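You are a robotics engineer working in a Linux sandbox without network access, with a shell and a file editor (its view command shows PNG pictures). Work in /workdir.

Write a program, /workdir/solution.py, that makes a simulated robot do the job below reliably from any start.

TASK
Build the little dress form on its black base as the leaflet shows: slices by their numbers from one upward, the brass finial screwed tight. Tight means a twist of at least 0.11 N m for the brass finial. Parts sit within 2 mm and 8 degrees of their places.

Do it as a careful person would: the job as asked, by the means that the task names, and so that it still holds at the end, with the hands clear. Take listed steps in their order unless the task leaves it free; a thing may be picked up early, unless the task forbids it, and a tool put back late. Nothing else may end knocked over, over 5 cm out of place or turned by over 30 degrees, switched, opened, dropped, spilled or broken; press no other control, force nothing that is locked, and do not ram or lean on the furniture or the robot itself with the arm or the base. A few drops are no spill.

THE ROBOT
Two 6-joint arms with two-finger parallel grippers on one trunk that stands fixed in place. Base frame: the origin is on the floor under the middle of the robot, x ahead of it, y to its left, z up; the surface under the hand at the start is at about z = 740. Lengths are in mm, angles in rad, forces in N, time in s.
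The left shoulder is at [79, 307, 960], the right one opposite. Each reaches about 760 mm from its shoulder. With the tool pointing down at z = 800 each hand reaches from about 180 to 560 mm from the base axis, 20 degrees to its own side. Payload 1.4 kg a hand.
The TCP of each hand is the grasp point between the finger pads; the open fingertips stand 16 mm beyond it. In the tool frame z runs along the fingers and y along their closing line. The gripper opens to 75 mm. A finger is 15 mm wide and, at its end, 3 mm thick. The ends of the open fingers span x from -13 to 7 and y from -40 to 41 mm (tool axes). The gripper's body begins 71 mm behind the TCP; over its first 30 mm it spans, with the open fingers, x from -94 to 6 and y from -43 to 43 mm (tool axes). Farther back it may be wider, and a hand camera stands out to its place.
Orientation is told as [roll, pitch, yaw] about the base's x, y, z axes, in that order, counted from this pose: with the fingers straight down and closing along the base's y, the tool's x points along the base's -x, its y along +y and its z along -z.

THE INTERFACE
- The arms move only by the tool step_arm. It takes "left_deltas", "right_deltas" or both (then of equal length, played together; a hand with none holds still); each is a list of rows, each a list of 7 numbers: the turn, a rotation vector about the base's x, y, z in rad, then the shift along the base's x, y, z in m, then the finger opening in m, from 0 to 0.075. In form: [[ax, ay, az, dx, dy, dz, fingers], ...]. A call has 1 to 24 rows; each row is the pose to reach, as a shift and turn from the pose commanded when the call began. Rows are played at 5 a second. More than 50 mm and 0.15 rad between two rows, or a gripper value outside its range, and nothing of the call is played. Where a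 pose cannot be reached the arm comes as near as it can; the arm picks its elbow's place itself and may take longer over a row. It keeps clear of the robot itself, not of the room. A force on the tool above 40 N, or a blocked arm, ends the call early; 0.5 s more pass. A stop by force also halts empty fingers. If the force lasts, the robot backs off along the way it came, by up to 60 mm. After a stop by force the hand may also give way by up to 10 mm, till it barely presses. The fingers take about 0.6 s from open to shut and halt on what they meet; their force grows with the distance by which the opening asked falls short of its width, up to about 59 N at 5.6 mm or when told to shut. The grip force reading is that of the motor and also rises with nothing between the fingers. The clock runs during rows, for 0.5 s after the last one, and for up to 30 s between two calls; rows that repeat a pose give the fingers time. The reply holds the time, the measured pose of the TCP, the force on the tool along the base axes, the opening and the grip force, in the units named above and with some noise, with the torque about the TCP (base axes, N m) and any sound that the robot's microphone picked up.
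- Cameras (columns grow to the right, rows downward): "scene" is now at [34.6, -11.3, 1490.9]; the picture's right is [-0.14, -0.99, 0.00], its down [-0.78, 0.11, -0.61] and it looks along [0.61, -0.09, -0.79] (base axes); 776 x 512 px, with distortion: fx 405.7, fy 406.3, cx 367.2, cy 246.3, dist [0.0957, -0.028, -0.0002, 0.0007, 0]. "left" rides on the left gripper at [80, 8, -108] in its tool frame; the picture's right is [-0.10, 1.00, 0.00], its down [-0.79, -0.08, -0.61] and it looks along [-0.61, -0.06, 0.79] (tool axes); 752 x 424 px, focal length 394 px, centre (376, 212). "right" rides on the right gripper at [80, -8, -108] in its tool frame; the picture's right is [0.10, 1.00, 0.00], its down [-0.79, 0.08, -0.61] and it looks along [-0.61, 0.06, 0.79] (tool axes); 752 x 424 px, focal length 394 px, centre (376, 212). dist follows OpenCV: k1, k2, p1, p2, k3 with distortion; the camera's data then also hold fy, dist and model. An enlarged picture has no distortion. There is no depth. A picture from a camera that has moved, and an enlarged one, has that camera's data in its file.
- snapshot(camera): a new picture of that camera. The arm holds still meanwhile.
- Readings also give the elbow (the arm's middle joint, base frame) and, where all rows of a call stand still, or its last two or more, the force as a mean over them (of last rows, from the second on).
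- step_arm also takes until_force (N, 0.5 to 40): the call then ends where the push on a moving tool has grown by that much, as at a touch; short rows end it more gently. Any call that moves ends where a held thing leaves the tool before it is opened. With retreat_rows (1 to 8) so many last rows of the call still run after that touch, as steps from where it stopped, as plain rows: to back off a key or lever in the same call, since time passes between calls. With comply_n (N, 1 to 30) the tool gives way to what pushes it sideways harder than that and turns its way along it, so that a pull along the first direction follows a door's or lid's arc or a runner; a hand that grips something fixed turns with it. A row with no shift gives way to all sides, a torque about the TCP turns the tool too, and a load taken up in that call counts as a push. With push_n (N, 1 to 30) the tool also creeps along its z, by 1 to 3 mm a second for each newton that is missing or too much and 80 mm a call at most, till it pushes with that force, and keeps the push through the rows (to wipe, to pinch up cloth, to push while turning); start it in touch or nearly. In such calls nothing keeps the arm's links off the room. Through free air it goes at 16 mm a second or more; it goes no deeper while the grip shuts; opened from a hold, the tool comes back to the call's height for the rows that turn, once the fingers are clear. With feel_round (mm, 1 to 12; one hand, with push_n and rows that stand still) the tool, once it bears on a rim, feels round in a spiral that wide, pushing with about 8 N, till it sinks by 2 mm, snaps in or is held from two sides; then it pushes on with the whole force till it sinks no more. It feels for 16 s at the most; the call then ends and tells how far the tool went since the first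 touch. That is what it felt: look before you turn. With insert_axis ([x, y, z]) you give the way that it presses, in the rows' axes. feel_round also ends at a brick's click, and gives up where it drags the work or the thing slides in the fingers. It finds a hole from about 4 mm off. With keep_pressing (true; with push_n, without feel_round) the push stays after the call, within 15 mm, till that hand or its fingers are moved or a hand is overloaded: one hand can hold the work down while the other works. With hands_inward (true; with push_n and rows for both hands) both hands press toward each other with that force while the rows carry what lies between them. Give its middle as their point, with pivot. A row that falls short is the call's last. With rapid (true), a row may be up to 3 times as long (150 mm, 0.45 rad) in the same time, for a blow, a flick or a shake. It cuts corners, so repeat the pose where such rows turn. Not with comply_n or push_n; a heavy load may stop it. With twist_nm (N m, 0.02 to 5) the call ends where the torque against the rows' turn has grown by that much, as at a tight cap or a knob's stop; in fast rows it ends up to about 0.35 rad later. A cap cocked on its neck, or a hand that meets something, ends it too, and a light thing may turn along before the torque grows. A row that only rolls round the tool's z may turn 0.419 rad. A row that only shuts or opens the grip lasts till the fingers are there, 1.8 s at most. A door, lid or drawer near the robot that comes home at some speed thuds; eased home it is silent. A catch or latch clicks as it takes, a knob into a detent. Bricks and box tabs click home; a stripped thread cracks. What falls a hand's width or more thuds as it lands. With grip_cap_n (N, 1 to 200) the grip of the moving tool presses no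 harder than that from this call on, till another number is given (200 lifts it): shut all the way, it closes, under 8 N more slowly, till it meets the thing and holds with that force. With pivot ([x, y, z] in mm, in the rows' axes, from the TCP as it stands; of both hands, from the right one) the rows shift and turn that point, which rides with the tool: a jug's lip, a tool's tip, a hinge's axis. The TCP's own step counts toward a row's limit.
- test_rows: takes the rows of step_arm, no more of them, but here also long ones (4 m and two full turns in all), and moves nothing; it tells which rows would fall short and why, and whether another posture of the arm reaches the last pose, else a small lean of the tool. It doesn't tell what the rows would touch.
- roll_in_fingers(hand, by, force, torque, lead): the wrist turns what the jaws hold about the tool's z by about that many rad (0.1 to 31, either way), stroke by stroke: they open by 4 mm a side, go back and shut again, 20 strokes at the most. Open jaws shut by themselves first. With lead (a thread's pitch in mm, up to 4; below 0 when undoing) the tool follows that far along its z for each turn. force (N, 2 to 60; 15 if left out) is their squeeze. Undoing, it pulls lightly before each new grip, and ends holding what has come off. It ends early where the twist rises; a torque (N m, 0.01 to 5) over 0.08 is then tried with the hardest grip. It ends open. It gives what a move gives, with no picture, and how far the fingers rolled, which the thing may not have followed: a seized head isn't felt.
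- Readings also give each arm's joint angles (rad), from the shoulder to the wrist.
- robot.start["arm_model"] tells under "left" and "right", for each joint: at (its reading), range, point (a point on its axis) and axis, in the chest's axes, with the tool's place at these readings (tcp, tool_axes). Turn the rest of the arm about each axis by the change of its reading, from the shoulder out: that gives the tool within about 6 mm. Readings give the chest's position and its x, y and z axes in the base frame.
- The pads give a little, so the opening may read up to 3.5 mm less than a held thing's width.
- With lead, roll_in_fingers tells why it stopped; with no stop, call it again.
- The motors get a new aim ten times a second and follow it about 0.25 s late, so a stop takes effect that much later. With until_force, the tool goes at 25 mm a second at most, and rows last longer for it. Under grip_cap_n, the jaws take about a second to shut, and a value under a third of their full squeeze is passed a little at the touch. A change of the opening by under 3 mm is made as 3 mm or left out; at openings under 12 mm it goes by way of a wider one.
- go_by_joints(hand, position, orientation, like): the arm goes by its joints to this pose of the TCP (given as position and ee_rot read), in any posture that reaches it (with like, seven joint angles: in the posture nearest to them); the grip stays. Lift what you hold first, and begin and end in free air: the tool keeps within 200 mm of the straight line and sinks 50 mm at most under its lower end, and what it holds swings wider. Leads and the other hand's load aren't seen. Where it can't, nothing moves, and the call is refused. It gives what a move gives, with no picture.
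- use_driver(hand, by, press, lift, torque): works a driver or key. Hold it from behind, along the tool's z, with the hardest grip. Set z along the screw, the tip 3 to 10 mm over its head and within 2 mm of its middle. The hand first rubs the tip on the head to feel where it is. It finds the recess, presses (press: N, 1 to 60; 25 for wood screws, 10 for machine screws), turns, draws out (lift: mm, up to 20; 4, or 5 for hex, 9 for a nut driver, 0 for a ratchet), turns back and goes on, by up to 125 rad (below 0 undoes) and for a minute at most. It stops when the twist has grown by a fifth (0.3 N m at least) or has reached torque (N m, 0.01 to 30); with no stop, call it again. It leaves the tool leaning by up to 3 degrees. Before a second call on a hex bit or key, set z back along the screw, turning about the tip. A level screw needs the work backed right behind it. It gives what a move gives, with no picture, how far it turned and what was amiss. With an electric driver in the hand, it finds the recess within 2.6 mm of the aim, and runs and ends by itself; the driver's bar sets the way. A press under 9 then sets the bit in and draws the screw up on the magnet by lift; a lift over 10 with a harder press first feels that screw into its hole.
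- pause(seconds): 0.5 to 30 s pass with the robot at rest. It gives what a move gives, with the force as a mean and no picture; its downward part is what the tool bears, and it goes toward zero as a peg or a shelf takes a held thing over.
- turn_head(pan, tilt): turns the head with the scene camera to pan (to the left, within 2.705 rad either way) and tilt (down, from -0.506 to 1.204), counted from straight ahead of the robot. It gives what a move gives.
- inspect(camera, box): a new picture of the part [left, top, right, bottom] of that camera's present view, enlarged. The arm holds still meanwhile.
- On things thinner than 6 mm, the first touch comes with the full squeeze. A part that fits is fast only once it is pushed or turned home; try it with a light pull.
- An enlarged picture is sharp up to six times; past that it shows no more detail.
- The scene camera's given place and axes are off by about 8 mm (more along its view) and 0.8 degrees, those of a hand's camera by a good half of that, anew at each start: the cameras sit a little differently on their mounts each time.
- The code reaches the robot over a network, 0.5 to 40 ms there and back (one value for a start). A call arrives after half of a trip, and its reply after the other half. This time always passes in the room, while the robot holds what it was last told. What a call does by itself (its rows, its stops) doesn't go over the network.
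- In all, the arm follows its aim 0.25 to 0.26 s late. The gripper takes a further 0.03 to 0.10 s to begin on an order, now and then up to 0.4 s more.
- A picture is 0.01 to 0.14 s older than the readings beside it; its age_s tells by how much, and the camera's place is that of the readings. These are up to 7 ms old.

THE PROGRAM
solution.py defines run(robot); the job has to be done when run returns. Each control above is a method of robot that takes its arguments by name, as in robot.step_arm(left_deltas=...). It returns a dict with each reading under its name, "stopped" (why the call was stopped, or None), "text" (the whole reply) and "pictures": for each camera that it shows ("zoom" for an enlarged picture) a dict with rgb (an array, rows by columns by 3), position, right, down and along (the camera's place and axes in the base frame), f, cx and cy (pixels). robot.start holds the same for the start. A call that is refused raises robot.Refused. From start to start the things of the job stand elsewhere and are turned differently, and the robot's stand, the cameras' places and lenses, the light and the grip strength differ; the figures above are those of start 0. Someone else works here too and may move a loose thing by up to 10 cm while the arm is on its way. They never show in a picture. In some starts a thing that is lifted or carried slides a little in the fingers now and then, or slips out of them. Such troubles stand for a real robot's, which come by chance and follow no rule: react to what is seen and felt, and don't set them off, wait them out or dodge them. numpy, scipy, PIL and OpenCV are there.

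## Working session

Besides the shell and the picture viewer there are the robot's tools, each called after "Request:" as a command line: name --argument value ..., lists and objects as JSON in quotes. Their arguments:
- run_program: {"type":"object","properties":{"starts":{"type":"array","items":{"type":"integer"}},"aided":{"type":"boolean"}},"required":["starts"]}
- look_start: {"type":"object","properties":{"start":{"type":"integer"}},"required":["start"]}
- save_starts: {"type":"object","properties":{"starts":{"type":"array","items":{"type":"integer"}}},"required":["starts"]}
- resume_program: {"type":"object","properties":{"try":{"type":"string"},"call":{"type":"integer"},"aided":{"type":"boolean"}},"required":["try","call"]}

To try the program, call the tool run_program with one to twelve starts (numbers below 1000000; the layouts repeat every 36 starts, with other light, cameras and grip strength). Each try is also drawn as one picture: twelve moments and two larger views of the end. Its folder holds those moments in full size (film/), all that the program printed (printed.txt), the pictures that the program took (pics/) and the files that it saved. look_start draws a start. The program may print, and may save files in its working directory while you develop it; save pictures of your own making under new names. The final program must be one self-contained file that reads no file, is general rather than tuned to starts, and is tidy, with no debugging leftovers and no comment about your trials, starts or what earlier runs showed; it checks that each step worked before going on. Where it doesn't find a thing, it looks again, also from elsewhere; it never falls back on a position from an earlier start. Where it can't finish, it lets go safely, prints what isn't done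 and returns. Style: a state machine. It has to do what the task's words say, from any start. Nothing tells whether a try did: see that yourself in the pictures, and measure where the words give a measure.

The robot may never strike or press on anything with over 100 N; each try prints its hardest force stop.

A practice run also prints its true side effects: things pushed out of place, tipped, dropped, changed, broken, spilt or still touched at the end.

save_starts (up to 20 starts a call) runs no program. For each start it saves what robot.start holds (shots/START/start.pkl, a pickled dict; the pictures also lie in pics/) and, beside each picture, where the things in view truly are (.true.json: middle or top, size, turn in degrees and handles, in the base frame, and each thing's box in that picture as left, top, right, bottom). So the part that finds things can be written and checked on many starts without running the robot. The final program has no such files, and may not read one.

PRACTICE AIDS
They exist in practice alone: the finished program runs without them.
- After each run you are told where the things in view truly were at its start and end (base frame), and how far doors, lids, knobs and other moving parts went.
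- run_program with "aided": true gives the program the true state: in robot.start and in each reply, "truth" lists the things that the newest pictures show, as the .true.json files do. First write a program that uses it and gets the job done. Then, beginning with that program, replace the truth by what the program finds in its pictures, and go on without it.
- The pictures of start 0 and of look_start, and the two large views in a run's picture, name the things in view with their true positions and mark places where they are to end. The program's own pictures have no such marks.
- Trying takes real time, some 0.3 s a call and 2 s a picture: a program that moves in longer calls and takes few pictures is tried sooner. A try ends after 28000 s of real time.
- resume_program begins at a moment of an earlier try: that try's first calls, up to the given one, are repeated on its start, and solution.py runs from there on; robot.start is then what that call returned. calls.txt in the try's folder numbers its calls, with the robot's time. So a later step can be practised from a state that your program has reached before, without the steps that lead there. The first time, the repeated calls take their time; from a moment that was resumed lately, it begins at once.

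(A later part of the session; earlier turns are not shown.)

```bash
cd /workdir; cat src/a_geometry.py src/b_shapes.py
```

```text
"""Build the dress form: survey the table, stack the parts in the leaflet's order, screw on the finial.

Lengths are in mm and angles in rad; a pose is a 4 x 4 matrix. A part's own frame has its origin at the
bottom of its axis, x along its long side and -y towards its front.
"""
import itertools
from dataclasses import dataclass

import cv2
import numpy as np
from scipy import ndimage
from scipy.spatial import ConvexHull
from scipy.spatial.transform import Rotation

TABLE = 740.0
UP = np.array([0.0, 0.0, 1.0])


class Trouble(Exception):
    """A step did not work; the state machine decides what to do about it."""


# ---------------------------------------------------------------- geometry

def turn(axis, angle):
    """Poses that turn about the coordinate axis 0, 1 or 2."""
    angle = np.asarray(angle, float)
    T = np.zeros(angle.shape + (4, 4))
    i, j = (axis + 1) % 3, (axis + 2) % 3
    T[..., axis, axis] = T[..., 3, 3] = 1
    T[..., i, i] = T[..., j, j] = np.cos(angle)
    T[..., j, i] = np.sin(angle)
    T[..., i, j] = -T[..., j, i]
    return T


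def shift(x=0.0, y=0.0, z=0.0):
    T = np.zeros(np.broadcast(x, y, z).shape + (4, 4)) + np.eye(4)
    T[..., 0, 3], T[..., 1, 3], T[..., 2, 3] = x, y, z
    return T


def pose(R, p):
    T = np.eye(4)
    T[:3, :3], T[:3, 3] = R, p
    return T


def inv(T):
    return np.linalg.inv(T)


def apply(T, points):
    return np.asarray(points, float) @ T[:3, :3].T + T[:3, 3]


def norm(v):
    return np.linalg.norm(v, axis=-1)


def unit(v):
    return v / (norm(v)[..., None] + 1e-12)


def wrap(angle):
    return (angle + np.pi) % (2 * np.pi) - np.pi


def nudge(T, x):
    """T turned about its own origin by x[:3] and shifted by x[3:], both in the outer axes."""
    return pose(Rotation.from_rotvec(x[:3]).as_matrix() @ T[:3, :3], T[:3, 3] + x[3:])


def gap(T, origin):
    """The nudge that takes origin to T."""
    return np.r_[Rotation.from_matrix(T[:3, :3] @ origin[:3, :3].T).as_rotvec(), T[:3, 3] - origin[:3, 3]]


def heading(T):
    return np.arctan2(T[1, 0], T[0, 0])


def lean(T):
    return np.arccos(np.clip(T[2, 2], -1, 1))


def standing(x, y, yaw, z=TABLE):
    return shift(x, y, z) @ turn(2, yaw)


def weights(turns, shifts):
    """The information matrix of a pose that is known to these standard deviations."""
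    return np.diag(1 / np.square(np.r_[np.broadcast_to(turns, 3), np.broadcast_to(shifts, 3)]))


# ---------------------------------------------------------------- kinematics

SIDE = {"right": 1, "left": -1}
LOW = np.array([-2.583, -1.535, 0.035, -1.535, 0.035, -2.059])
HIGH = np.array([3.019, 2.059, 3.054, 1.535, 3.106, 2.059])
DOWN = np.diag([-1.0, 1.0, -1.0, 1.0])
WRIST_TO_TCP = np.array([-44.0, 0.0, -166.34])
JOINT_AXES = (2, 1, 1, 1, 0, 2)


def shoulder(hand):
    return np.array([60.0, -300.0 * SIDE[hand], 960.0])


def tool(yaw, pitch):
    """A tool orientation with level jaws; with pitch the fingers point ahead and the camera sinks."""
    return turn(2, yaw) @ turn(1, -np.asarray(pitch)) @ DOWN


def chain(hand, q):
    """The frames of the six joints and of the TCP."""
    s, half = SIDE[hand], np.pi / 2
    angles = (s * q[..., 0], q[..., 1], q[..., 2] - half, q[..., 3] - half, s * (half - q[..., 4]), -s * q[..., 5])
    links = (shoulder(hand), (20, 0, 0), (0, 0, 264), (245, 0, 60), (0, 0, -74), (0, 0, 0))
    frames = []
    for axis, angle, link in zip(JOINT_AXES, angles, links):
        step = turn(axis, angle)
        step[..., :3, 3] = link
        frames.append(frames[-1] @ step if frames else step)
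    return frames + [frames[-1] @ shift(*WRIST_TO_TCP) @ DOWN]


def jacobian(hand, frames, point):
    """Turn and shift of a point that rides with the tool, for each joint."""
    s = SIDE[hand]
    axes = np.stack([f[..., :3, a] * sign for f, a, sign in zip(frames, JOINT_AXES, (s, 1, 1, 1, -s, -s))], -2)
    origins = np.stack([f[..., :3, 3] for f in frames[:6]], -2)
    return np.concatenate([axes, np.cross(axes, point[..., None, :] - origins)], -1).swapaxes(-1, -2)


def joints(hand, T):
    """Joint angles for TCP poses, elbow up; NaN where a pose is out of reach."""
    s, upper, fore = SIDE[hand], 264.0, np.hypot(245, 60)
    W = (T @ DOWN)[..., :3, :3]
    wrist = T[..., :3, 3] - W @ WRIST_TO_TCP - shoulder(hand)
    azimuth = np.arctan2(wrist[..., 1], wrist[..., 0])
    M = turn(2, -azimuth)[..., :3, :3] @ W
    pitch = np.arctan2(M[..., 0, 2], M[..., 2, 2])
    r = norm(wrist[..., :2]) - 20 + 74 * np.sin(pitch)
    z = wrist[..., 2] + 74 * np.cos(pitch)
    d = np.hypot(r, z)
    cosine = np.where(d < upper + fore - 1, (upper ** 2 + d ** 2 - fore ** 2) / (2 * upper * d), np.nan)
    lift = np.arctan2(r, z) - np.arccos(np.clip(cosine, -1, 1))
    slope = np.arctan2(60, 245) - np.arctan2(z - upper * np.cos(lift), r - upper * np.sin(lift))
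    return np.stack([s * azimuth, lift, slope - lift + np.pi / 2, pitch - slope + np.pi / 2,
                     np.pi / 2 + s * np.arcsin(np.clip(M[..., 1, 2], -1, 1)),
                     -s * np.arctan2(M[..., 1, 0], M[..., 1, 1])], -1)


def slack(q):
    """How far joint angles are from the ends of their ranges and from a stretched elbow."""
    low = np.maximum(LOW, [-9, -9, 0.42, -9, 0.2, -9])
    high = np.minimum(HIGH, [9, 9, 9, 9, 2.94, 9])
    return np.nan_to_num(np.minimum(q - low, high - q).min(-1), nan=-9.0)


# ---------------------------------------------------------------- shapes of the parts and the fingers

SLICES = tuple(f"slice {n}" for n in range(1, 10))
ORDER = ("base", "foot", "stem", "hem") + SLICES + ("shoulder", "neck", "disc", "finial")
HEIGHT = dict(zip(ORDER, (19.0, 18.0, 34.0, 14.0) + (18.0,) * 11 + (8.3, 26.3)))
SEAT = dict(zip(ORDER, np.cumsum([0.0] + [HEIGHT[name] for name in ORDER[:-1]])))
PEG_HEIGHT = dict(zip(ORDER, (11.0, 10.0, 10.0) + (9.0,) * 11 + (16.0, 7.7, 0.0)))  # what stands above a part's top
KEYED = ORDER[:-3]  # the parts that carry a keyed peg
ROUND = ORDER[-2:]  # the parts that fit at any turn
LYING = shift(z=10.9) @ turn(1, np.pi / 2) @ shift(z=-9.0)  # the finial on its side, knob towards +x
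BANDS = {"slice 3": 8.0, "slice 5": 9.6, "slice 8": 5.7}

# Sections of the torso, from the bottom of slice 1 to the top of slice 9: half length, back, front, bust.
TORSO = np.array([
    [43.05, 27.90, 26.12, 0.00], [43.54, 29.45, 26.61, 0.00], [43.28, 30.46, 26.61, 0.00],
    [40.45, 28.32, 25.80, 0.00], [33.38, 21.71, 22.42, 0.00], [31.82, 19.96, 21.43, 0.00],
    [34.93, 21.57, 23.30, 0.13], [37.92, 22.79, 27.16, 4.65], [39.83, 24.08, 25.58, 3.04],
    [43.39, 21.48, 18.82, 0.11]])
BULGE = np.array([
    [0.10, 0.00, 0.00, 0.00], [-0.03, -0.05, 0.00, 0.00], [0.10, -0.10, 0.28, 0.00],
    [0.52, 0.51, 0.34, 0.00], [-0.75, 0.03, -0.04, 0.00], [-0.25, 0.00, 0.00, 0.00],
    [-0.03, 0.12, -0.22, -0.07], [-0.05, -0.09, 0.14, 0.23], [0.77, 0.71, 0.41, -0.63]])
SHOULDER = np.array([
    [3.0, 43.06, 20.47, 17.79], [7.5, 41.59, 18.90, 15.86], [13.0, 31.33, 16.93, 14.72], [18.0, 16.94, 15.10, 14.08]])
HEM = ((0, 1.5), (0.2, 0.75), (0.75, 0.2), (1.5, 0), (12, 0), (13, 0.27), (13.73, 1), (14, 2))  # height, inset
# Turned parts, each as convex pieces of (radius, height).
TURNED = {
    "base": [[(61.5, 0.0), (61.95, 7.6), (59.0, 9.0), (28.0, 18.6)]],
    "foot": [[(26.9, 0.0), (27.05, 11.0), (24.5, 14.0), (21.5, 16.2), (17.5, 17.7), (12.0, 18.05)]],
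    "stem": [[(17.45, 0.0), (17.5, 12.0), (12.9, 16.0)], [(12.9, 16.0), (12.2, 21.0), (12.15, 27.0)],
             [(12.15, 27.0), (19.0, 31.0), (19.05, 34.1)]],
    "neck": [[(15.86, 0.0), (14.07, 18.0)], [(2.98, 18.0), (2.98, 32.5), (2.04, 34.0)]],
    "disc": [[(16.0, 0.0), (16.0, 8.26)]],
    "finial": [[(9.9, 0.0), (10.9, 1.0), (10.9, 13.1), (8.7, 15.6)],
               [(3.3, 17.5), (6.3, 20.4), (6.2, 23.35), (2.8, 26.3)]]}


def oval(z, half, back, front, bust=0.0, power=2.3, count=72):
    angle = np.arange(count) * 2 * np.pi / count
    c, s = np.cos(angle), np.sin(angle)
    x, y = half * np.sign(c) * abs(c) ** (2 / power), np.sign(s) * abs(s) ** (2 / power)
    y = y * np.where(s > 0, back, front + bust * np.exp(-((abs(x) - 14.7) / 14.2) ** 2))
    return np.c_[x, y, np.full(count, z)]


def circle(radius, z):
    return oval(z, radius, radius, radius, power=2, count=int(np.clip(2 * radius + 12, 16, 96)))


def trapezoid(z, inset=0.0):
    front, back, depth = 7.02 - 0.69 * inset, 11.51 - 1.44 * inset, 6.0 - inset
    return np.array([[front, -depth, z], [back, depth, z], [-back, depth, z], [-front, -depth, z]])


def section(name, z):
    n, t = SLICES.index(name), z / HEIGHT[name]
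    return oval(z, *(TORSO[n] * (1 - t) + TORSO[n + 1] * t + BULGE[n] * 4 * t * (1 - t)))


def solids(name):
    """A part as a list of convex pieces, each a stack of rings."""
    top, rise = HEIGHT[name], PEG_HEIGHT[name]
    if name in SLICES:
        pieces = [[section(name, z) for z in np.linspace(0, top, 4)]]
    elif name == "shoulder":
        pieces = [[oval(0, *TORSO[9])] + [oval(*row) for row in SHOULDER]]
    elif name == "hem":
        pieces = [[oval(z, 45 - inset, 29 - inset, 29 - inset, power=2) for z, inset in HEM]]
    else:
        pieces = [[circle(piece[0][0], z) * [r / piece[0][0], r / piece[0][0], 1] for r, z in piece]
                  for piece in TURNED[name]]
    if name in KEYED:
        pieces.append([trapezoid(top), trapezoid(top + rise - 1.58), trapezoid(top + rise, 1.27)])
    return [np.array(piece) for piece in pieces]


def markings(name):
    """Rings that show on a part's surface, each with the way that it faces."""
    if name in BANDS:
        rings = [section(name, BANDS[name] + edge) for edge in (-1.6, 1.6)]
        return [(ring, unit(np.cross(np.roll(ring, -1, 0) - ring, UP))) for ring in rings]
    return {"disc": [(circle(3.35, 8.26), UP)], "finial": [(circle(3.25, 0.0), -UP)]}.get(name, [])


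def planes(points):
    return np.unique(ConvexHull(points).equations.round(3), axis=0)


def hidden(points, eye, faces, skin):
    """Which points the convex body with these faces, shrunk by skin, hides from the eye."""
    depth = -(points @ faces[:, :3].T + faces[:, 3] + skin)
    rate = (eye - points) @ faces[:, :3].T
    t = depth / np.where(abs(rate) < 1e-9, 1e-9, rate)
    return np.maximum(np.where(rate < 0, t, 0).max(1), 0) < np.where(rate >= 0, t, 1).min(1)


class Shape:
    """Points along the edges of a body, with the two faces that meet at each of them."""

    def __init__(self, pieces, marks=(), bodies=None, skin=0.4, spacing=1.5):
        self.skin, edges = skin, []
        for rings in pieces:
            after, up = np.roll(rings, -1, 1), np.broadcast_to(UP, rings[:1].shape)
            walls = unit(np.cross(after[1:] - rings[:-1], rings[1:] - after[:-1]))
            faces = np.concatenate([-up, walls, up])
            edges += [(rings, after, faces[:-1], faces[1:]), (rings[:-1], rings[1:], np.roll(walls, 1, 1), walls)]
        for ring, normal in marks:
            edges.append((ring, np.roll(ring, -1, 0)) + (np.broadcast_to(normal, ring.shape),) * 2)
        start, end, one, other = (np.concatenate([edge[i].reshape(-1, 3) for edge in edges]) for i in range(4))
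        counts = np.maximum(1, np.round(norm(end - start) / spacing)).astype(int)
        edge = np.repeat(np.arange(len(counts)), counts)
        t = (np.concatenate([np.arange(n) for n in counts]) + 0.5) / counts[edge]
        self.points = start[edge] + (end - start)[edge] * t[:, None]
        self.tangent, self.length = unit(end - start)[edge], (norm(end - start) / counts)[edge]
        self.one, self.other = one[edge], other[edge]
        self.sharp = ((one * other).sum(1) < 0.85)[edge] | (edge >= len(start) - sum(len(m[0]) for m in marks))
        self.usable = np.ones(len(edge), bool)
        self.bodies = [planes(rings[:, ::max(1, rings.shape[1] // 20)].reshape(-1, 3)) for rings in bodies or pieces]
        self.middle = (self.points.min(0) + self.points.max(0)) / 2
        self.radius = norm(self.points - self.middle).max()

    def seen(self, eye):
        """Indices of the points on outlines and creases that are in sight of the eye."""
        ray = eye - self.points
        a, b = (ray * self.one).sum(1), (ray * self.other).sum(1)
        index = np.nonzero(self.usable & ((a * b < 0) | (self.sharp & (a > 0) & (b > 0))))[0]
        for faces in self.bodies:
            index = index[~hidden(self.points[index], eye, faces, 0.4)]
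        return index


def fingers(opening):
    """The two fingers in the tool frame."""
    sections = ((-45, -58.6, 7.0, 21.0, 2.65), (-11.5, -28.9, 6.8, 7.1, 0.6), (16, -6.4, 6.0, 2.85, 0.0))
    one = np.array([[[x0, inner, z], [x1, inner, z], [x1, outer, z], [x0, min(outer, inner + 3), z]]
                    for z, x0, x1, outer, inner in sections]) + [0, opening / 2, 0]
    pair = [one, one[:, ::-1] * [1, -1, 1]]
    shape = Shape(pair, bodies=[finger[i:i + 2] for finger in pair for i in (0, 1)], skin=-0.8)
    shape.usable = (abs(shape.tangent[:, 2]) > 0.01) | (shape.points[:, 2] > 15)
    return shape


def stack(count):
    """The upper end of the first count parts put together, with its origin where the next part is to sit."""
    pieces, bodies, marks = [], [], []
    for index in range(max(count - 3, 0), count):
        name, down = ORDER[index], UP * (SEAT[ORDER[count]] - SEAT[ORDER[index]])
        own = [piece - down for piece in solids(name)[:-1 if name in KEYED and index < count - 1 else None]]
        bodies += own
        marks += [(ring - down, normal) for ring, normal in markings(name)]
        if pieces and ORDER[index - 1] in SLICES:
            own[0] = np.concatenate([pieces.pop(), own[0][1:]])
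        pieces += own
    return Shape(pieces, marks, bodies)


SHAPE = {name: Shape(solids(name), markings(name)) for name in ORDER}
SOCKET = Shape(solids("neck")[:1], [(trapezoid(0.0, -0.3), -UP)], spacing=0.7)  # the neck from below
```

```bash
cd /workdir; cat src/c_view.py
```

```text
# ---------------------------------------------------------------- finding shapes in a picture

FOUND = 0.4  # the least quality of a fit that is believed


@dataclass
class Fit:
    pose: np.ndarray
    quality: float  # the share of the expected outline that the picture shows
    information: np.ndarray
    length: float  # of the expected outline


class View:
    """An undistorted picture with its camera's pose; covers lists the (shape, pose) of what may hide things."""

    def __init__(self, picture, camera, covers=()):
        self.rgb, self.camera, self.covers = picture["rgb"], camera, list(covers)
        self.f, self.centre = picture["f"], np.array([picture["cx"], picture["cy"]]) - 0.5
        self.size = np.array(self.rgb.shape[1::-1])
        self.tones = cv2.GaussianBlur(np.sqrt(self.rgb.astype(np.float32) + 6) * 16, (0, 0), 1.0)
        self.fields = {}

    @property
    def eye(self):
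        return self.camera[:3, 3]

    def project(self, points):
        local = (np.asarray(points, float) - self.eye) @ self.camera[:3, :3]
        return local[..., :2] / np.maximum(local[..., 2:], 1) * self.f + self.centre

    def ray(self, pixels):
        slope = (np.asarray(pixels, float) - self.centre) / self.f
        return np.concatenate([slope, np.ones(slope.shape[:-1] + (1,))], -1) @ self.camera[:3, :3].T

    def scale(self, T):
        """Pixels for each mm at this pose."""
        return self.f / max(20.0, (T[:3, 3] - self.eye) @ self.camera[:3, 2])

    def inside(self, pixels, border=4):
        return ((pixels > border) & (pixels < self.size - 1 - border)).all(-1)

    @staticmethod
    def sample(image, pixels):
        pixels = pixels.astype(np.float32)
        return cv2.remap(image, pixels[..., 0], pixels[..., 1], cv2.INTER_LINEAR, borderMode=cv2.BORDER_REPLICATE)

    def outline(self, shape, T):
        """The edge points in sight: their places, pixels, normals in the picture and lengths."""
        index = shape.seen(apply(inv(T), self.eye))
        points = apply(T, shape.points[index])
        pixels = self.project(points)
        along = (self.project(points + 0.1 * shape.tangent[index] @ T[:3, :3].T) - pixels) * 10
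        free = self.inside(pixels)
        for cover, at in self.covers:
            if cover is not shape:
                back = inv(at)
                for faces in cover.bodies:
                    free[free] = ~hidden(apply(back, points[free]), apply(back, self.eye), faces, cover.skin)
        length = norm(along) / self.scale(T) * shape.length[index]
        return points[free], pixels[free], (unit(along)[:, ::-1] * [1, -1])[free], length[free]

    def field(self, step):
        """The direction of edges, as doubled angles, on a grid of step pixels."""
        if step not in self.fields:
            small = cv2.resize(self.tones, None, fx=1 / step, fy=1 / step, interpolation=cv2.INTER_AREA)
            gx, gy = cv2.Sobel(small, -1, 1, 0) / 8, cv2.Sobel(small, -1, 0, 1) / 8
            doubled = np.stack([(gx * gx - gy * gy).sum(2), 2 * (gx * gy).sum(2)], -1)
            self.fields[step] = cv2.GaussianBlur(doubled / (norm(doubled)[..., None] + 30), (0, 0), 0.9)
        return self.fields[step]

    def slide(self, shape, T, reach, grain=0.8):
        """The best shift of a shape across the picture within reach: its score and the shifted pose."""
        scale = self.scale(T)
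        step = max(1, round(scale * grain))
        field, span = self.field(step), int(reach * scale / step) + 1
        _, pixels, normal, length = self.outline(shape, T)
        if len(pixels) < 10:
            return -1.0, T
        cells = np.minimum(np.round((pixels + 0.5) / step - 0.5).astype(int), np.array(field.shape[1::-1]) - 1)
        low, high = cells.min(0), cells.max(0) + 1
        pattern = np.zeros((high[1] - low[1], high[0] - low[0], 2), np.float32)
        doubled = np.c_[normal[:, 0] ** 2 - normal[:, 1] ** 2, 2 * normal[:, 0] * normal[:, 1]]
        np.add.at(pattern, (cells[:, 1] - low[1], cells[:, 0] - low[0]), doubled * length[:, None])
        area = np.pad(field, ((span, span), (span, span), (0, 0)))[low[1]:high[1] + 2 * span, low[0]:high[0] + 2 * span]
        _, score, _, at = cv2.minMaxLoc(cv2.matchTemplate(area, pattern, cv2.TM_CCORR))
        return score / length.sum(), shift(*self.camera[:3, :2] @ ((np.array(at) - span) * step / scale)) @ T

    def edges(self, shape, T, reach):
        """For each outline point: how a nudge moves it, its distance to the picture's edge, its weight and length."""
        points, pixels, normal, length = self.outline(shape, T)
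        if len(points) < 10:
            return None
        scale = self.scale(T)
        width = max(reach * scale, 1.5)
        offsets = np.arange(-int(1.5 * width) - 3, int(1.5 * width) + 4)
        across = pixels[:, None] + normal[:, None] * offsets[:, None]
        along = normal[:, None, ::-1] * [1, -1] * min(2.0, 0.4 * scale)
        profile = sum(self.sample(self.tones, across + along * k) for k in (-1, 0, 1)) / 3
        slope = norm(profile[:, 2:] - profile[:, :-2]) / 2
        a, b, c, offsets = slope[:, :-2], slope[:, 1:-1], slope[:, 2:], offsets[2:-2]
        score = np.where((b >= a) & (b > c), b / (b + 8) * np.exp(-0.5 * (offsets / width) ** 2), 0)
        best = np.arange(len(score)), score.argmax(1)
        a, b, c = a[best], b[best], c[best]
        distance = (offsets[best[1]] + np.clip(0.5 * (a - c) / np.minimum(a - 2 * b + c, -1e-6), -0.5, 0.5)) / scale
        local = (points - self.eye) @ self.camera[:3, :3]
        rate = np.c_[normal, -(normal * local[:, :2]).sum(1) / local[:, 2]] * (self.f / local[:, 2:] / scale)
        rate = rate @ self.camera[:3, :3].T
        weight = length * (score[best] > 0) * b * b / (b * b + 16)
        return np.c_[np.cross(points - T[:3, 3], rate), rate], distance, weight, length

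    def fit(self, shape, T, prior, trust, reaches=(2, 1.2, 0.8, 0.5, 0.35, 0.35)):
        """Pull the shape from pose T onto the picture's edges; trust is the information in the prior pose."""
        finest = 0.5 / self.scale(T)
        for reach in reaches:
            edges = self.edges(shape, T, reach)
            if edges is None:
                return Fit(T, 0.0, np.zeros((6, 6)), 0.0)
            rate, distance, weight, length = edges
            spread, pull, x = max(0.4 * reach, finest), trust @ gap(prior, T), np.zeros(6)
            for _ in range(4):
                weighted = rate.T * (weight / (1 + ((distance - rate @ x) / spread) ** 2) ** 2 / spread ** 2 / 8)
                x = np.linalg.solve(weighted @ rate + trust, weighted @ distance + pull)
            T = nudge(T, x)
        met = abs(distance - rate @ x) < max(0.3, 1.5 * finest)
        return Fit(T, float((weight * met).sum() / length.sum()), weighted @ rate, float(length.sum()))

    def scatter(self, fit):
        """The covariance of a fit's place; sizes tell little about distance, so it is wide along the line of sight."""
        ray = fit.pose[:3, 3] - self.eye
        own = inv(fit.information / 4 + weights(0.015, 50))[3:, 3:]
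        return own + np.outer(ray, ray) * 0.015 ** 2 + np.eye(3) * (0.05 / max(fit.quality, 0.01) ** 2) ** 2

    def find(self, shape, prior, trust, reach, turns=(np.eye(4),)):
        """Search for the shape within reach of the prior pose, also along the line of sight and in several turns."""
        sight = unit(prior[:3, 3] - self.eye)
        spread = np.sqrt(sight @ inv(trust)[3:, 3:] @ sight)
        step = 0.035 * norm(prior[:3, 3] - self.eye)
        count = int(min(2 * spread, reach) / step + 0.5)
        starts = [self.slide(shape, shift(*sight * step * k) @ prior @ turned, reach)
                  for k in range(-count, count + 1) for turned in turns]
        starts = [T for _, T in sorted(starts, key=lambda start: -start[0])[:3]]
        fits = [self.fit(shape, T, prior if len(turns) == 1 else pose(T[:3, :3], prior[:3, 3]), trust) for T in starts]
        if reach < 10:
            fits.append(self.fit(shape, prior, prior, trust, (1, 0.7, 0.5, 0.35, 0.35)))
        return max(fits, key=lambda fit: fit.quality)
```

```bash
cd /workdir; cat src/d_arm.py
```

```text
# ---------------------------------------------------------------- one arm: friction, calibration, camera

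FRICTION = np.array([[-7, 0, -22, -25, -14, -12], [6, 0, 15, 22, 14, 12]]) / 1000  # lead that moves a joint down, up
JUMPINESS = np.array([0.5, 0.6, 1.0, 1.6, 1.2, 1.4]) / 1000
SUBSETS = np.array(list(itertools.product((0, 1), repeat=6)), float)
MODEL_SPREAD = np.r_[0.02, 0.04, 0.04, 0.045, 0.03, 0.03, 3e-5, 4e-5, 1.5e-4, 1.5e-4, [0.01] * 3, [10.0] * 3]


def camera_pose(picture):
    return pose(np.array([picture["right"], picture["down"], picture["along"]]).T, picture["position"])


def zoom_box(picture, camera, point, radius):
    """The part of a camera's picture that holds a ball, in the picture's own proportions."""
    size = np.array(picture["rgb"].shape[1::-1])
    local = apply(inv(camera), point)
    slope = local[:2] / max(local[2], 20.0)
    square = slope @ slope
    k1, k2 = picture.get("dist", (0, 0))[:2]
    pixel = slope * (1 + k1 * square + k2 * square ** 2) * picture["f"] + [picture["cx"], picture["cy"]]
    half = size / 2 * np.clip(2 * picture["f"] * radius / max(local[2], 20.0) / size[1], 1 / 6, 0.99)
    pixel = np.clip(pixel, half, size - half)
    return [int(v) for v in (*(pixel - half), *(pixel + half))]


class Arm:
    """Moves in joint space, leads each joint by its friction and learns how its readings differ from the truth."""

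    def __init__(self, robot, hand, readings):
        self.robot, self.hand, self.readings = robot, hand, readings
        self.lens = robot.start["pictures"][hand]
        self.mount = inv(self.read) @ camera_pose(self.lens)
        self.errors, self.doubt = np.zeros(16), np.diag(MODEL_SPREAD ** 2)
        self.command, self.opening = self.q, 75.0
        self.grit, self.stuck = np.ones((2, 6)), np.zeros((2, 6))  # friction as learnt; leads that moved nothing
        self.load = None  # the name of the held part and its pose in the tool frame

    @property
    def read(self):
        roll, pitch, yaw = self.readings[self.hand + "_ee_rot"]
        return shift(*self.readings[self.hand + "_position"]) @ turn(2, yaw) @ turn(1, pitch) @ turn(0, roll) @ DOWN

    @property
    def q(self):
        q = joints(self.hand, self.read)
        return np.delete(self.readings[self.hand + "_joint angles"], 2) if np.isnan(q).any() else q

    @property
    def pose(self):
        return self.model(self.q)

    @property
    def held(self):
        return self.pose @ self.load[1]

    @property
    def width(self):
        return self.readings[self.hand + "_opening"]

    def bend(self, q, errors):
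        """What each joint's true angle exceeds its reading by: an offset and the sag under the hand's weight."""
        frames = chain(self.hand, q)
        lever = jacobian(self.hand, frames, frames[5][..., :3, 3] - 60 * frames[5][..., :3, 2])[..., 5, :]
        return errors[:6] + np.r_[0, errors[6:10], 0] * lever

    def stand(self, errors):
        at = shift(*shoulder(self.hand))
        return nudge(at, errors[10:]) @ inv(at)

    def frames(self, q, errors=None):
        errors = self.errors if errors is None else errors
        stand = self.stand(errors)
        return [stand @ frame for frame in chain(self.hand, q + self.bend(q, errors))]

    def model(self, q, errors=None):
        return self.frames(q, errors)[-1]

    def solve(self, T):
        q = joints(self.hand, inv(self.stand(self.errors)) @ T)
        return q - self.bend(q - self.bend(q, self.errors), self.errors)

    def sensitivity(self, T):
        """How the seen pose of a thing at T changes with each error of the model."""
        q = self.q
        local = inv(self.model(q)) @ T
        return np.array([gap(self.model(q, self.errors + step) @ local, T) / step.sum()
                         for step in np.diag(MODEL_SPREAD / 50)]).T

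    def learn(self, fit, expected, spread):
        """Correct the model by a thing that was expected at a pose with this covariance; returns its pose anew."""
        local, shared = inv(self.pose) @ fit.pose, self.doubt @ self.sensitivity(expected).T
        trust = inv(spread)
        self.errors = self.errors - shared @ trust @ gap(fit.pose, expected)
        self.doubt = self.doubt - shared @ (trust - trust @ inv(trust + fit.information / 4) @ trust) @ shared.T
        self.doubt += np.diag(MODEL_SPREAD / 100) ** 2
        return self.pose @ local

    def call(self, control, **arguments):
        reply = getattr(self.robot, control)(**arguments)
        self.readings.update(reply)
        return reply

    def jump(self, q):
        """Go by joints; this also tells the program anew which pose the arm is commanded to."""
        T = chain(self.hand, q)[-1]
        angles = Rotation.from_matrix((T @ DOWN)[:3, :3]).as_euler("xyz")
        self.call("go_by_joints", hand=self.hand, position=T[:3, 3].tolist(), orientation=angles.tolist(),
                  like=np.insert(q, 2, 0).tolist())
        self.command = q

    def rows(self, commands):
        origin = chain(self.hand, self.command)[-1]
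        return [(np.r_[gap(T, origin), self.opening] / [1, 1, 1, 1000, 1000, 1000, 1000]).tolist()
                for T in chain(self.hand, np.array(commands))[-1]]

    def play(self, commands, hold=0):
        """Send joint commands as rows, cut to the length that a row may have."""
        steps, last = [], self.command
        for q in np.clip(commands, LOW + 0.004, HIGH - 0.004):
            change = gap(chain(self.hand, q)[-1], chain(self.hand, last)[-1])
            count = int(max(norm(change[:3]) / 0.125, norm(change[3:]) / 42, abs(q - last).max() / 0.14)) + 1
            steps += list(np.linspace(last, q, count + 1)[1:])
            last = q
        steps += [last] * hold
        for first in range(0, len(steps), 24):
            batch = steps[first:first + 24]
            reply = self.call("step_arm", **{self.hand + "_deltas": self.rows(batch)})
            self.command = batch[-1]
            if reply["stopped"] or "out of reach" in reply["text"]:
                self.jump(self.q)
                raise Trouble(f"the {self.hand} arm was stopped: {reply['stopped'] or 'a pose was out of reach'}")

    def friction(self, q):
        """The leads at which each joint stops going down and going up; the shoulder's grow with the weight on it."""
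        reach = norm(chain(self.hand, q)[5][:2, 3] - shoulder(self.hand)[:2])
        return self.grit * (FRICTION + np.outer([-0.002 - 6.5e-5 * reach, 0.008 + 3.5e-5 * reach], np.eye(6)[1]))

    def arrive(self, commands, goal, free=True):
        """Play commands, let the joints creep in, then slacken them so that none slips on; free if nothing is touched."""
        before, edges = self.q, self.friction(goal)
        self.play(list(commands) + [commands[-1]] * 2 + [goal + edges.mean(0)])
        lead, moved = commands[-1] - self.q, self.q - before
        pushed = np.array([lead < edges[0] / 2, lead > edges[1] / 2])
        self.stuck = np.where(pushed, lead, np.where(abs(moved) > 0.003, 0, self.stuck))
        if free:
            slid = pushed & (abs(moved) > 0.004)
            self.grit = np.clip(self.grit * np.where(slid, 0.8 + 0.2 * lead / edges, 1), 0.6, 2.2)

    def follow(self, path, exact=False, free=True):
        """Move through joint waypoints."""
        anchor, lead, commands = self.q, self.command - self.q, []
        for q in path:
            moves = abs(q - anchor) > 0.0015
            down, up = self.friction(q)
            lead = np.where(moves, np.where(q > anchor, up, down), lead)
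            anchor = np.where(moves, q, anchor)
            commands.append(anchor + lead)
        self.stuck = np.zeros((2, 6))
        if exact:
            self.arrive(commands, anchor, free)
        else:
            self.play(commands)

    def line(self, T, step=15.0):
        """Joint waypoints along the straight way to pose T."""
        start = self.pose
        change = gap(T, start)
        count = int(max(norm(change[3:]) / step, norm(change[:3]) / (step / 200))) + 1
        path = self.solve(np.array([nudge(start, change * k / count) for k in range(1, count + 1)]))
        if np.isnan(path).any() or (path < LOW).any() or (path > HIGH).any():
            raise Trouble(f"the {self.hand} arm cannot go straight there")
        return path

    def correct(self, change, point, scale):
        """Nudge the tool about a point with those joints that do so most surely; scale weighs the six errors."""
        q = self.q
        J = jacobian(self.hand, chain(self.hand, q), point) * scale[:, None]
        options = J * SUBSETS[:, None, :]
        moves = np.linalg.solve(options.swapaxes(1, 2) @ options + 1e-3 * np.eye(6),
                                ((change * scale) @ options)[..., None])[..., 0]
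        edges = self.friction(q)
        edge, stuck = (np.where(moves > 0, pair[1], pair[0]) for pair in (edges, self.stuck))
        lead = np.sign(moves) * np.maximum(abs(0.9 * edge + moves), abs(stuck + 0.5 * moves) + 0.001)
        likely = (moves + 0.7 * (lead - 0.9 * edge - moves)) * SUBSETS
        noise = (JUMPINESS * SUBSETS) ** 2 + (0.1 * moves) ** 2
        best = (norm(likely @ J.T - change * scale) ** 2 + noise @ (J ** 2).sum(0))[1:].argmin() + 1
        self.arrive([q + np.where(SUBSETS[best] > 0, lead[best], edges.mean(0))], q + likely[best])

    def settle(self, T, within, offset=np.eye(4), scale=(30, 30, 25, 1, 1, 1), tries=8):
        """Bring the frame at offset from the TCP to pose T as the joints read it; returns the weighted error."""
        for tried in range(tries + 1):
            now = self.pose @ offset
            change = gap(T, now)
            if norm(change * scale) < within * (1 + 0.06 * tried) or tried == tries:
                return norm(change * scale)
            self.correct(change, now[:3, 3], np.array(scale, float))

    def glide(self, T, step=15.0, exact=False, free=True):
        self.follow(self.line(T, step), exact, free)

    def jaws(self, opening):
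        self.opening = float(opening)
        self.play([self.command], hold=1)

    def look(self, point=None, radius=60.0):
        """A picture of the hand's camera, enlarged about a ball if one is given."""
        camera = self.pose @ self.mount
        if point is None:
            picture = self.robot.snapshot(camera=self.hand)["pictures"][self.hand]
        else:
            box = zoom_box(self.lens, camera, point, radius)
            picture = self.robot.inspect(camera=self.hand, box=box)["pictures"]["zoom"]
        covers = [(fingers(self.width), self.pose)]
        if self.load:
            covers.append((SHAPE[self.load[0]], self.held))
        return View(picture, camera, covers)

    def sight(self, shape, T, spread, turns=(np.eye(4),)):
        """Look for a shape whose pose T is known to this covariance and learn from it; its fit, if it is there."""
        J = self.sensitivity(T)
        spread = spread + J @ self.doubt @ J.T
        reach = np.clip(3 * np.sqrt(np.diag(spread)[3:].max()), 6, 40)
        view = self.look(apply(T, shape.middle), shape.radius + reach)
        fit = view.find(shape, T, inv(spread), reach, turns)
        if fit.quality > FOUND:
            fit.pose = self.learn(fit, T, spread)
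        return fit

    def follow_load(self, view, loose=False):
        """Find the held part anew in a picture of this hand's camera; loose if it may have shifted a good deal."""
        name, shape = self.load[0], SHAPE[self.load[0]]
        if self.width < 5:
            raise Trouble(f"the {name} has left the fingers")
        fit = view.fit(shape, self.held, self.held, weights(0.01, 0.5), (0.8, 0.5, 0.35, 0.35))
        if loose or fit.quality < 0.55:
            fit = max(fit, view.find(shape, self.held, weights(0.06, 2.5), 6), key=lambda one: one.quality)
        if fit.quality < FOUND:
            raise Trouble(f"the {name} is not where it was gripped")
        self.load = name, inv(self.pose) @ fit.pose
        view.covers[-1] = shape, fit.pose

    def find_fingers(self):
        """Learn where the camera sits on the hand from where it sees the fingers."""
        view = self.look(self.pose[:3, 3], 55)
        fit = view.find(view.covers[0][0], self.pose, weights(0.004, 5), 16)
        if fit.quality > 0.5:
            self.mount = inv(fit.pose) @ view.camera
        return fit.quality > 0.5
```

```bash
cd /workdir; cat src/e_plan.py src/f_gauge.py
```

```text
# ---------------------------------------------------------------- grips, obstacles and ways

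PITCHES = np.radians([28, 34, 40, 46, 52, 56])
BACK_OFF = 80.0  # how far the hand stands back along its fingers before and after a grip
TRUNK = np.array([[-300.0, -470.0, 760.0], [165.0, 470.0, 900.0]])
FINGER_BALLS = np.array([[0, 1, 11, 7], [-2, 3, -2, 10], [-16, 3, -8, 9], [-6, 7, -22, 15], [-30, 5, -24, 13],
                         [-8, 13, -48, 19], [-42, 12, -48, 20], [-74, 12, -56, 20]], float)
HAND_BALLS = np.array([[-16, -24, -84, 27], [-16, 24, -84, 27], [-72, -24, -84, 27], [-72, 24, -84, 27],
                       [-44, 0, -118, 38], [-44, 0, -166, 48], [22, 0, -108, 14], [52, 0, -112, 12]], float)
FOREARM_BALLS = np.array([[245, 0, 60, 52], [185, 0, 60, 45], [125, 0, 60, 45], [65, 0, 55, 50]], float)


@dataclass
class Grip:
    pose: np.ndarray  # of the TCP in the part's frame
    width: float
    opening: float
    cost: float


@dataclass
class Move:
    cost: float
    arm: Arm
    grip: Grip
    goal: np.ndarray  # where the part is to be let go
    final: bool  # whether that is its seat


def pinch(point, yaw, pitch, depth):
    """The tool pose whose fingertips cover a point and reach depth below it."""
    T = tool(yaw, pitch)
    ahead = depth * (1 / np.tan(pitch) - np.tan(pitch)) / 2
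    corner = np.array(point) - [ahead * np.cos(yaw), ahead * np.sin(yaw), depth]
    return shift(*corner - apply(T, [6, 0, 16])) @ T


def grips(name):
    """Keyed parts are taken by the peg, face to face or slanted face to far corner; round ones by their wall."""
    spare = 11.0 if name == "stem" else 18.0
    if name == "finial":
        holds = [(-0.5, yaw, 21.8, pitch) for yaw in (0, np.pi) for pitch in (-0.42, -0.22, 0.0, 0.22, 0.45, 0.7)]
        holds += [(4.15, yaw, 26.3, pitch) for yaw in (-np.pi / 2, np.pi / 2) for pitch in np.linspace(0.1, 0.8, 6)]
        return [Grip(inv(LYING) @ shift(x, 0, 10.9) @ tool(yaw, pitch) @ shift(z=-10.5), width, width + spare,
                     2 * (pitch + 0.25) ** 2) for x, yaw, width, pitch in holds]
    if name in ("neck", "disc"):
        height, depth, width = (10.0, 6.0, 30.0) if name == "neck" else (5.0, 4.0, 32.0)
        holds = [((0, 0, height), yaw, depth, width, 0.0) for yaw in np.radians(np.arange(0, 360, 15))]
    else:
        height, slant = HEIGHT[name] + 5.0, np.radians(20.5)
        holds = [((0, 0, height), yaw, 3.8, 12.0, 0.6) for yaw in (0, np.pi)]
        holds += [((-1.4 * side, 2.2, height), yaw - side * slant, 3.8, 21.5, 0.0)
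                  for side in (-1, 1) for yaw in (-np.pi / 2, np.pi / 2)]
    return [Grip(pinch(point, yaw, pitch, depth), width, width + spare, cost + 8 * (pitch - 0.66) ** 2)
            for point, yaw, depth, width, cost in holds for pitch in PITCHES]


def part_balls(name, T):
    """Balls of (x, y, z, radius) that cover a part."""
    shape = SHAPE[name]
    half = np.ptp(shape.points, axis=0) / 2
    radius = max(half[1], half[2]) + 2
    reach = max(half[0] - half[1], 0)
    return np.array([[*apply(T, shape.middle + [x, 0, 0]), radius] for x in ({-reach, 0, reach})])


def arm_balls(arm, Q, opening, load=None, tips=True):
    """Balls that cover the forearm, the hand and its load: their centres for each row of joint angles, and radii."""
    jaws = np.concatenate([(FINGER_BALLS[0 if tips else 3:] + [0, opening / 2, 0, 0]) * [1, s, 1, 1] for s in (1, -1)])
    balls = np.concatenate([jaws, HAND_BALLS, [[84, -8 * SIDE[arm.hand], -113, 20]]]
                           + ([part_balls(*load)] if load else []))
    frames = arm.frames(np.atleast_2d(Q))
    centres = [points[:, :3] @ frame[:, :3, :3].swapaxes(1, 2) + frame[:, None, :3, 3]
               for points, frame in ((balls, frames[6]), (FOREARM_BALLS, frames[2]))]
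    return np.concatenate(centres, 1), np.r_[balls[:, 3], FOREARM_BALLS[:, 3]]


def part_posts(name, T):
    """Upright cylinders of (x, y, radius, top) that cover a part."""
    shape = SHAPE[name]
    top = apply(T, shape.points)[:, 2].max()
    if lean(T) > 0.3:
        return [[*apply(T, shape.middle)[:2], shape.radius, top]]
    half = np.ptp(shape.points, axis=0) / 2
    reach = max(half[0] - half[1], 0)
    posts = [[*apply(T, shape.middle + [x, 0, 0])[:2], half[1] + 1, T[2, 3] + HEIGHT[name]] for x in {-reach, 0, reach}]
    return posts + [[T[0, 3], T[1, 3], 4.0 if name == "neck" else 13.0, top]]


class Room:
    """What stands where, and the room that this leaves to the arms."""

    def __init__(self):
        self.base = None
        self.loose = {}  # poses of the parts that lie on the table
        self.doubt = {}  # of those poses, in mm
        self.built = 1  # how many parts of ORDER stand, the base among them
        self.fixtures = np.zeros((0, 4))
        self.spots = np.zeros((0, 2))  # places on the table top that are far enough from its edges

    def seat(self, name):
        return self.base @ shift(z=SEAT[name])

    def posts(self, without=(), built=None):
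        things = [(name, T) for name, T in self.loose.items() if name not in without]
        things += [(name, self.seat(name)) for name in ORDER[:built or self.built] if name not in without]
        return np.concatenate([self.fixtures] + [part_posts(name, T) for name, T in things])

    @staticmethod
    def clearance(arm, Q, posts, opening, load=None, tips=True, other=None):
        """The least distance from the arm and its load to anything, for each row of joint angles."""
        centres, radii = arm_balls(arm, Q, opening, load, tips)
        aside = np.hypot(centres[..., :1] - posts[:, 0], centres[..., 1:2] - posts[:, 1]) - posts[:, 2]
        above = centres[..., 2:] - posts[:, 3]
        things = np.hypot(np.maximum(aside, 0), np.maximum(above, 0)).min(-1)
        trunk = norm(np.maximum(np.maximum(TRUNK[0] - centres, centres - TRUNK[1]), 0))
        column = np.hypot(norm(centres[..., :2] - shoulder(arm.hand)[:2]), np.maximum(centres[..., 2] - 980, 0)) - 90
        nearest = np.minimum(np.minimum(things, centres[..., 2] - TABLE), np.minimum(trunk, column))
        if other is not None:
            nearest = np.minimum(nearest, (norm(centres[:, :, None] - other[0].reshape(-1, 3))
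                                           - np.tile(other[1], len(other[0])) - 25).min(-1))
        return np.nan_to_num((nearest - radii).min(-1), nan=-99.0)

    def route(self, arm, goal, other):
        """Joint waypoints from where the arm is to the goal, by way of up to two free poses."""
        posts, start, balls = self.posts(), arm.q, arm_balls(other, other.q, other.opening, other.load)

        def room(Q):
            return self.clearance(arm, Q, posts, arm.opening, arm.load, other=balls)

        def leg(a, b):
            return np.linspace(a, b, int((abs(b - a) * [1.5, 1.5, 1.2, 1, 1, 1]).max() / 0.05) + 2)

        def clear(a, b):
            Q = leg(a, b)
            away = np.minimum(norm(Q - start), norm(Q - goal))
            return (room(Q) > np.minimum(ends + 60 * away, wanted)).all()

        ends = min(room([start, goal]).min() - 2, 20)
        random = np.random.default_rng(0)
        pool = np.concatenate([(start + (goal - start) * random.random((600, 1)) + random.normal(0, spread, (600, 6)))
                               for spread in (0.15, 0.3, 0.5)])
        pool = pool[slack(pool) > 0.08]
        pool = pool[(arm.model(pool)[:, 2, 2] < 0.1) & (room(pool) > 30)]
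        pool = pool[np.argsort(norm(pool - start) + norm(pool - goal))]
        for wanted in (28, 14):
            stops = [] if clear(start, goal) else None
            firsts, lasts = [], []
            for q in pool[:0 if stops == [] else 400]:
                first, last = clear(start, q), clear(q, goal)
                if first and last:
                    stops = [q]
                    break
                firsts += [q] * int(first)
                lasts += [q] * int(last)
            if stops is None:
                stops = next(([a, b] for a in firsts[:15] for b in lasts[:15] if clear(a, b)), None)
            if stops is not None:
                corners = [start] + stops + [goal]
                return np.concatenate([leg(a, b)[::-2][::-1] for a, b in zip(corners, corners[1:])])
        raise Trouble(f"no free way for the {arm.hand} arm")

    def grip_costs(self, arm, T, options, posts, back=BACK_OFF, rise=35.0):
        """For each grip, how awkward it is to take or leave a part at T; infinite where it cannot be done."""
        at = T @ np.array([grip.pose for grip in options])
        Q = arm.solve(np.stack([at, at @ shift(z=-back / 2), at @ shift(z=-back), shift(z=rise) @ at], 1))
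        spare = np.minimum(slack(Q).min(1), slack(Q[:, 0]) - 0.02)
        costs = np.full(len(options), np.inf)
        for i in np.nonzero(spare > 0.06)[0]:
            room = self.clearance(arm, Q[i], posts, options[i].opening, tips=False).min()
            if room > 5:
                costs[i] = options[i].cost + 4 * max(0.3 - spare[i], 0) + max(22 - room, 0) / 12
        return costs

    def seat_costs(self, arm, name, options):
        """For each grip, how awkward it is to seat the part, and the seat turned as suits that grip best."""
        posts, seat = self.posts([name], ORDER.index(name)), self.seat(name)
        seats = seat @ turn(2, np.radians(np.arange(0, 360, 15) if name in ROUND else [0]))
        costs = np.array([self.grip_costs(arm, T, options, posts, 40, 42) for T in seats])
        if name == "finial":  # its first turn is made in the same grip
            costs = np.max([np.roll(costs, k, 0) for k in range(5)], 0)
        return costs.min(0), seats[costs.argmin(0)]

    def watch_post(self, watcher, arm, T):
        """Joint angles at which the idle arm sees a seat across the line of sight of the tool that works at T."""
        grid = np.meshgrid([240, 300, 360, 420], [120, 200, 280, 360, 440], [-0.5, -0.25, 0, 0.25, 0.5])
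        x, y, askew = (axis.ravel() for axis in grid)
        spots = np.c_[x, -SIDE[watcher.hand] * y, np.full(len(x), max(T[2, 3] + 10, 890))]
        ray = T[:3, 3] - [0, 0, 25] - spots
        Q = watcher.solve(shift(*spots.T) @ tool(np.arctan2(ray[:, 1], ray[:, 0]) + askew,
                                                1.1 + np.arctan2(ray[:, 2], norm(ray[:, :2]))))
        Q = np.concatenate([Q, [watcher.q]])
        cameras = watcher.model(Q) @ watcher.mount
        ray = T[:3, 3] - [0, 0, 25] - cameras[:, :3, 3]
        local = (ray[:, None] @ cameras[:, :3, :3])[:, 0] / norm(ray)[:, None]
        framed = (abs(local[:, 0]) < 0.56) & (local[:, 1] < -0.05) & (local[:, 1] > -0.33) & (local[:, 2] > 0)
        balls = arm_balls(arm, arm.solve(np.array([T, T @ shift(z=-40), shift(z=40) @ T])), 40)
        room = self.clearance(watcher, Q, self.posts(), watcher.opening, other=balls)
        across = abs(np.sin(np.arctan2(ray[:, 1], ray[:, 0]) - heading(T @ DOWN)))
        costs = (4 * (1 - across) + abs(norm(ray) - 400) / 200 + np.maximum(70 - room, 0) / 30 + abs(local[:, 0])
                 + 3 * abs(ray[:, 2]) / norm(ray) + 0.8 * (norm(Q - watcher.q) > 0))
        costs = np.where(framed & (slack(Q) > 0.1) & (room > 15), costs, np.inf)
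        if not np.isfinite(costs).any():
            raise Trouble("no place from which to watch the seat")
        return Q[costs.argmin()]

    def showing(self, arm, watcher):
        """Joint angles that turn the underside of the held part towards the watcher's camera."""
        camera = watcher.pose @ watcher.mount
        Q = np.random.default_rng(0).uniform([-0.5, -0.5, 0.8, -1.3, 0.4, -1.8], [1.3, 1.0, 2.4, 1.3, 2.7, 1.8], (60000, 6))
        part = inv(camera) @ chain(arm.hand, Q)[-1] @ arm.load[1]
        ray = unit(part[:, :3, 3])
        costs = (6 * (1 - (ray * part[:, :3, 2]).sum(1)) + abs(norm(part[:, :3, 3]) - 300) / 200 + norm(Q - arm.q) / 2)
        index = np.nonzero((abs(ray[:, 0]) < 0.55) & (ray[:, 1] < -0.05) & (ray[:, 1] > -0.35) & (ray[:, 2] > 0))[0]
        index = index[np.argsort(costs[index])[:200]]
        room = self.clearance(arm, Q[index], self.posts(), arm.opening, arm.load,
                              other=arm_balls(watcher, watcher.q, watcher.opening))
        return Q[index[(room > 45).argmax()]]

    def free_spots(self, name):
        """Places where a part can be put down in any direction, and how much room is left round it."""
        posts = self.posts([name])
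        room = (norm(self.spots[:, None] - posts[:, :2]) - posts[:, 2]).min(1) - SHAPE[name].radius
        return self.spots[room > 10], room[room > 10]

    def direct_move(self, name, takes):
        """The best of the takes, given as (arm, grips, costs), that carries the part straight to its seat."""
        moves = []
        for arm, options, taking in takes:
            seating, seats = self.seat_costs(arm, name, options)
            i = (taking + seating).argmin()
            moves.append(Move(taking[i] + seating[i], arm, options[i], seats[i], True))
        return min(moves, key=lambda move: move.cost)

    def staging_move(self, name, takes, arms, origin):
        """The best of the takes that puts the part down where a second grip can carry it to its seat."""
        posts, later = self.posts([name]), self.posts([name], ORDER.index(name))
        spots, room = self.free_spots(name)
        yaws = np.radians(np.arange(0, 360, 15))
        places = (shift(spots[:, :1], spots[:, 1:], TABLE) @ turn(2, yaws)).reshape(-1, 4, 4)
        places = places @ LYING if name == "finial" else places
        extra = np.repeat(np.maximum(50 - room, 0) / 40 + norm(spots - origin[:2]) / 600, len(yaws))

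        def shortlist(choices):
            picked = {}
            for cost, a, i in sorted((cost, a, i) for a, choice in enumerate(choices) for i, cost in enumerate(choice[2])):
                if np.isfinite(cost) and len(picked) < 8:
                    picked.setdefault((a, i // 3), (cost, choices[a][0], choices[a][1][i]))
            return list(picked.values())

        def guess(choices):
            return np.min([cost + 4 * np.maximum(0.5 - slack(joints(arm.hand, places @ grip.pose)), 0)
                           for cost, arm, grip in choices], 0)

        firsts = shortlist(takes)
        seconds = shortlist([(arm, grips(name), self.seat_costs(arm, name, grips(name))[0]) for arm in arms])
        best = Move(np.inf, None, None, None, False)
        if not (firsts and seconds and len(places)):
            return best
        guesses = extra + guess(firsts) + guess(seconds)
        for tried, k in enumerate(np.argsort(guesses)[:600]):
            if best.arm and (tried > 60 or guesses[k] > best.cost):
                break
            first = [cost + self.grip_costs(arm, places[k], [grip], posts)[0] for cost, arm, grip in firsts]
            second = min(cost + self.grip_costs(arm, places[k], [grip], later)[0] for cost, arm, grip in seconds)
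            if min(first) + second + extra[k] < best.cost:
                best = Move(min(first) + second + extra[k], *firsts[np.argmin(first)][1:], places[k], False)
        return best

    def plan(self, name, arms, holder=None):
        """How to move a part that lies on the table, or that the holder has in its hand."""
        if holder:
            takes = [(holder, [Grip(inv(holder.load[1]), holder.width, holder.width + 14, 0.0)], np.zeros(1))]
        else:
            takes = [(arm, grips(name), self.grip_costs(arm, self.loose[name], grips(name), self.posts([name])))
                     for arm in arms]
        move = self.direct_move(name, takes)
        if move.cost > (5 if holder else 3):
            staging = self.staging_move(name, takes, arms, (holder.held if holder else self.loose[name])[:3, 3])
            move = staging if staging.cost + 1 < move.cost else move
        if not np.isfinite(move.cost):
            raise Trouble(f"no way to bring the {name} to its seat")
        return move


# ---------------------------------------------------------------- measuring a held part against the stack

class Gauge:
    """Tracks the held part against the top of the stack, with the holder's camera and, from the side, the watcher's."""

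    def __init__(self, arm, watcher, shape, top, side_top, twist):
        self.arm, self.watcher, self.shape = arm, watcher, shape
        self.top, self.side_top = top, side_top  # the seat as each of the two arms knows it
        self.twist, self.spread = twist, np.eye(3) * 1.5 ** 2

    @property
    def goal(self):
        return self.top @ self.twist

    @property
    def error(self):
        """The nudge that takes the seat to the held part."""
        return gap(self.arm.held, self.goal)

    @property
    def doubt(self):
        return np.sqrt(np.linalg.eigvalsh(self.spread[:2, :2]).max())

    def fuse(self, place, scatter):
        surprise = place - self.top[:3, 3]
        excess = max(1.0, surprise @ inv(self.spread + scatter) @ surprise / 16)
        gain = self.spread @ inv(self.spread + scatter * excess)
        self.top = shift(*gain @ surprise) @ self.top
        self.spread = self.spread - gain @ self.spread

    def measure(self):
        arm, part = self.arm, SHAPE[self.arm.load[0]]
        self.spread = self.spread + np.eye(3) * 0.8 ** 2
        middle, radius = (arm.held[:3, 3] + self.top[:3, 3]) / 2, max(part.radius + 4, 34)
        view = arm.look(middle, radius)
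        arm.follow_load(view)
        fit = view.find(self.shape, self.top, weights([0.008, 0.008, 0.02], 1.5), 3)
        self.fuse(fit.pose[:3, 3], view.scatter(fit))

        side = self.watcher.look(middle, radius)
        across = shift(*self.side_top[:3, 3] - self.top[:3, 3])
        side.covers += [(shape, across @ T) for shape, T in view.covers]
        below = side.find(self.shape, self.side_top, weights([0.008, 0.008, 0.02], 1.0), 3)
        side.covers.append((self.shape, below.pose))
        above = side.find(part, shift(*below.pose[:3, 3] - self.top[:3, 3]) @ arm.held, weights(0.015, 2.0), 5)
        self.fuse(arm.held[:3, 3] - above.pose[:3, 3] + below.pose[:3, 3], side.scatter(above) + side.scatter(below))
        return self.error
```

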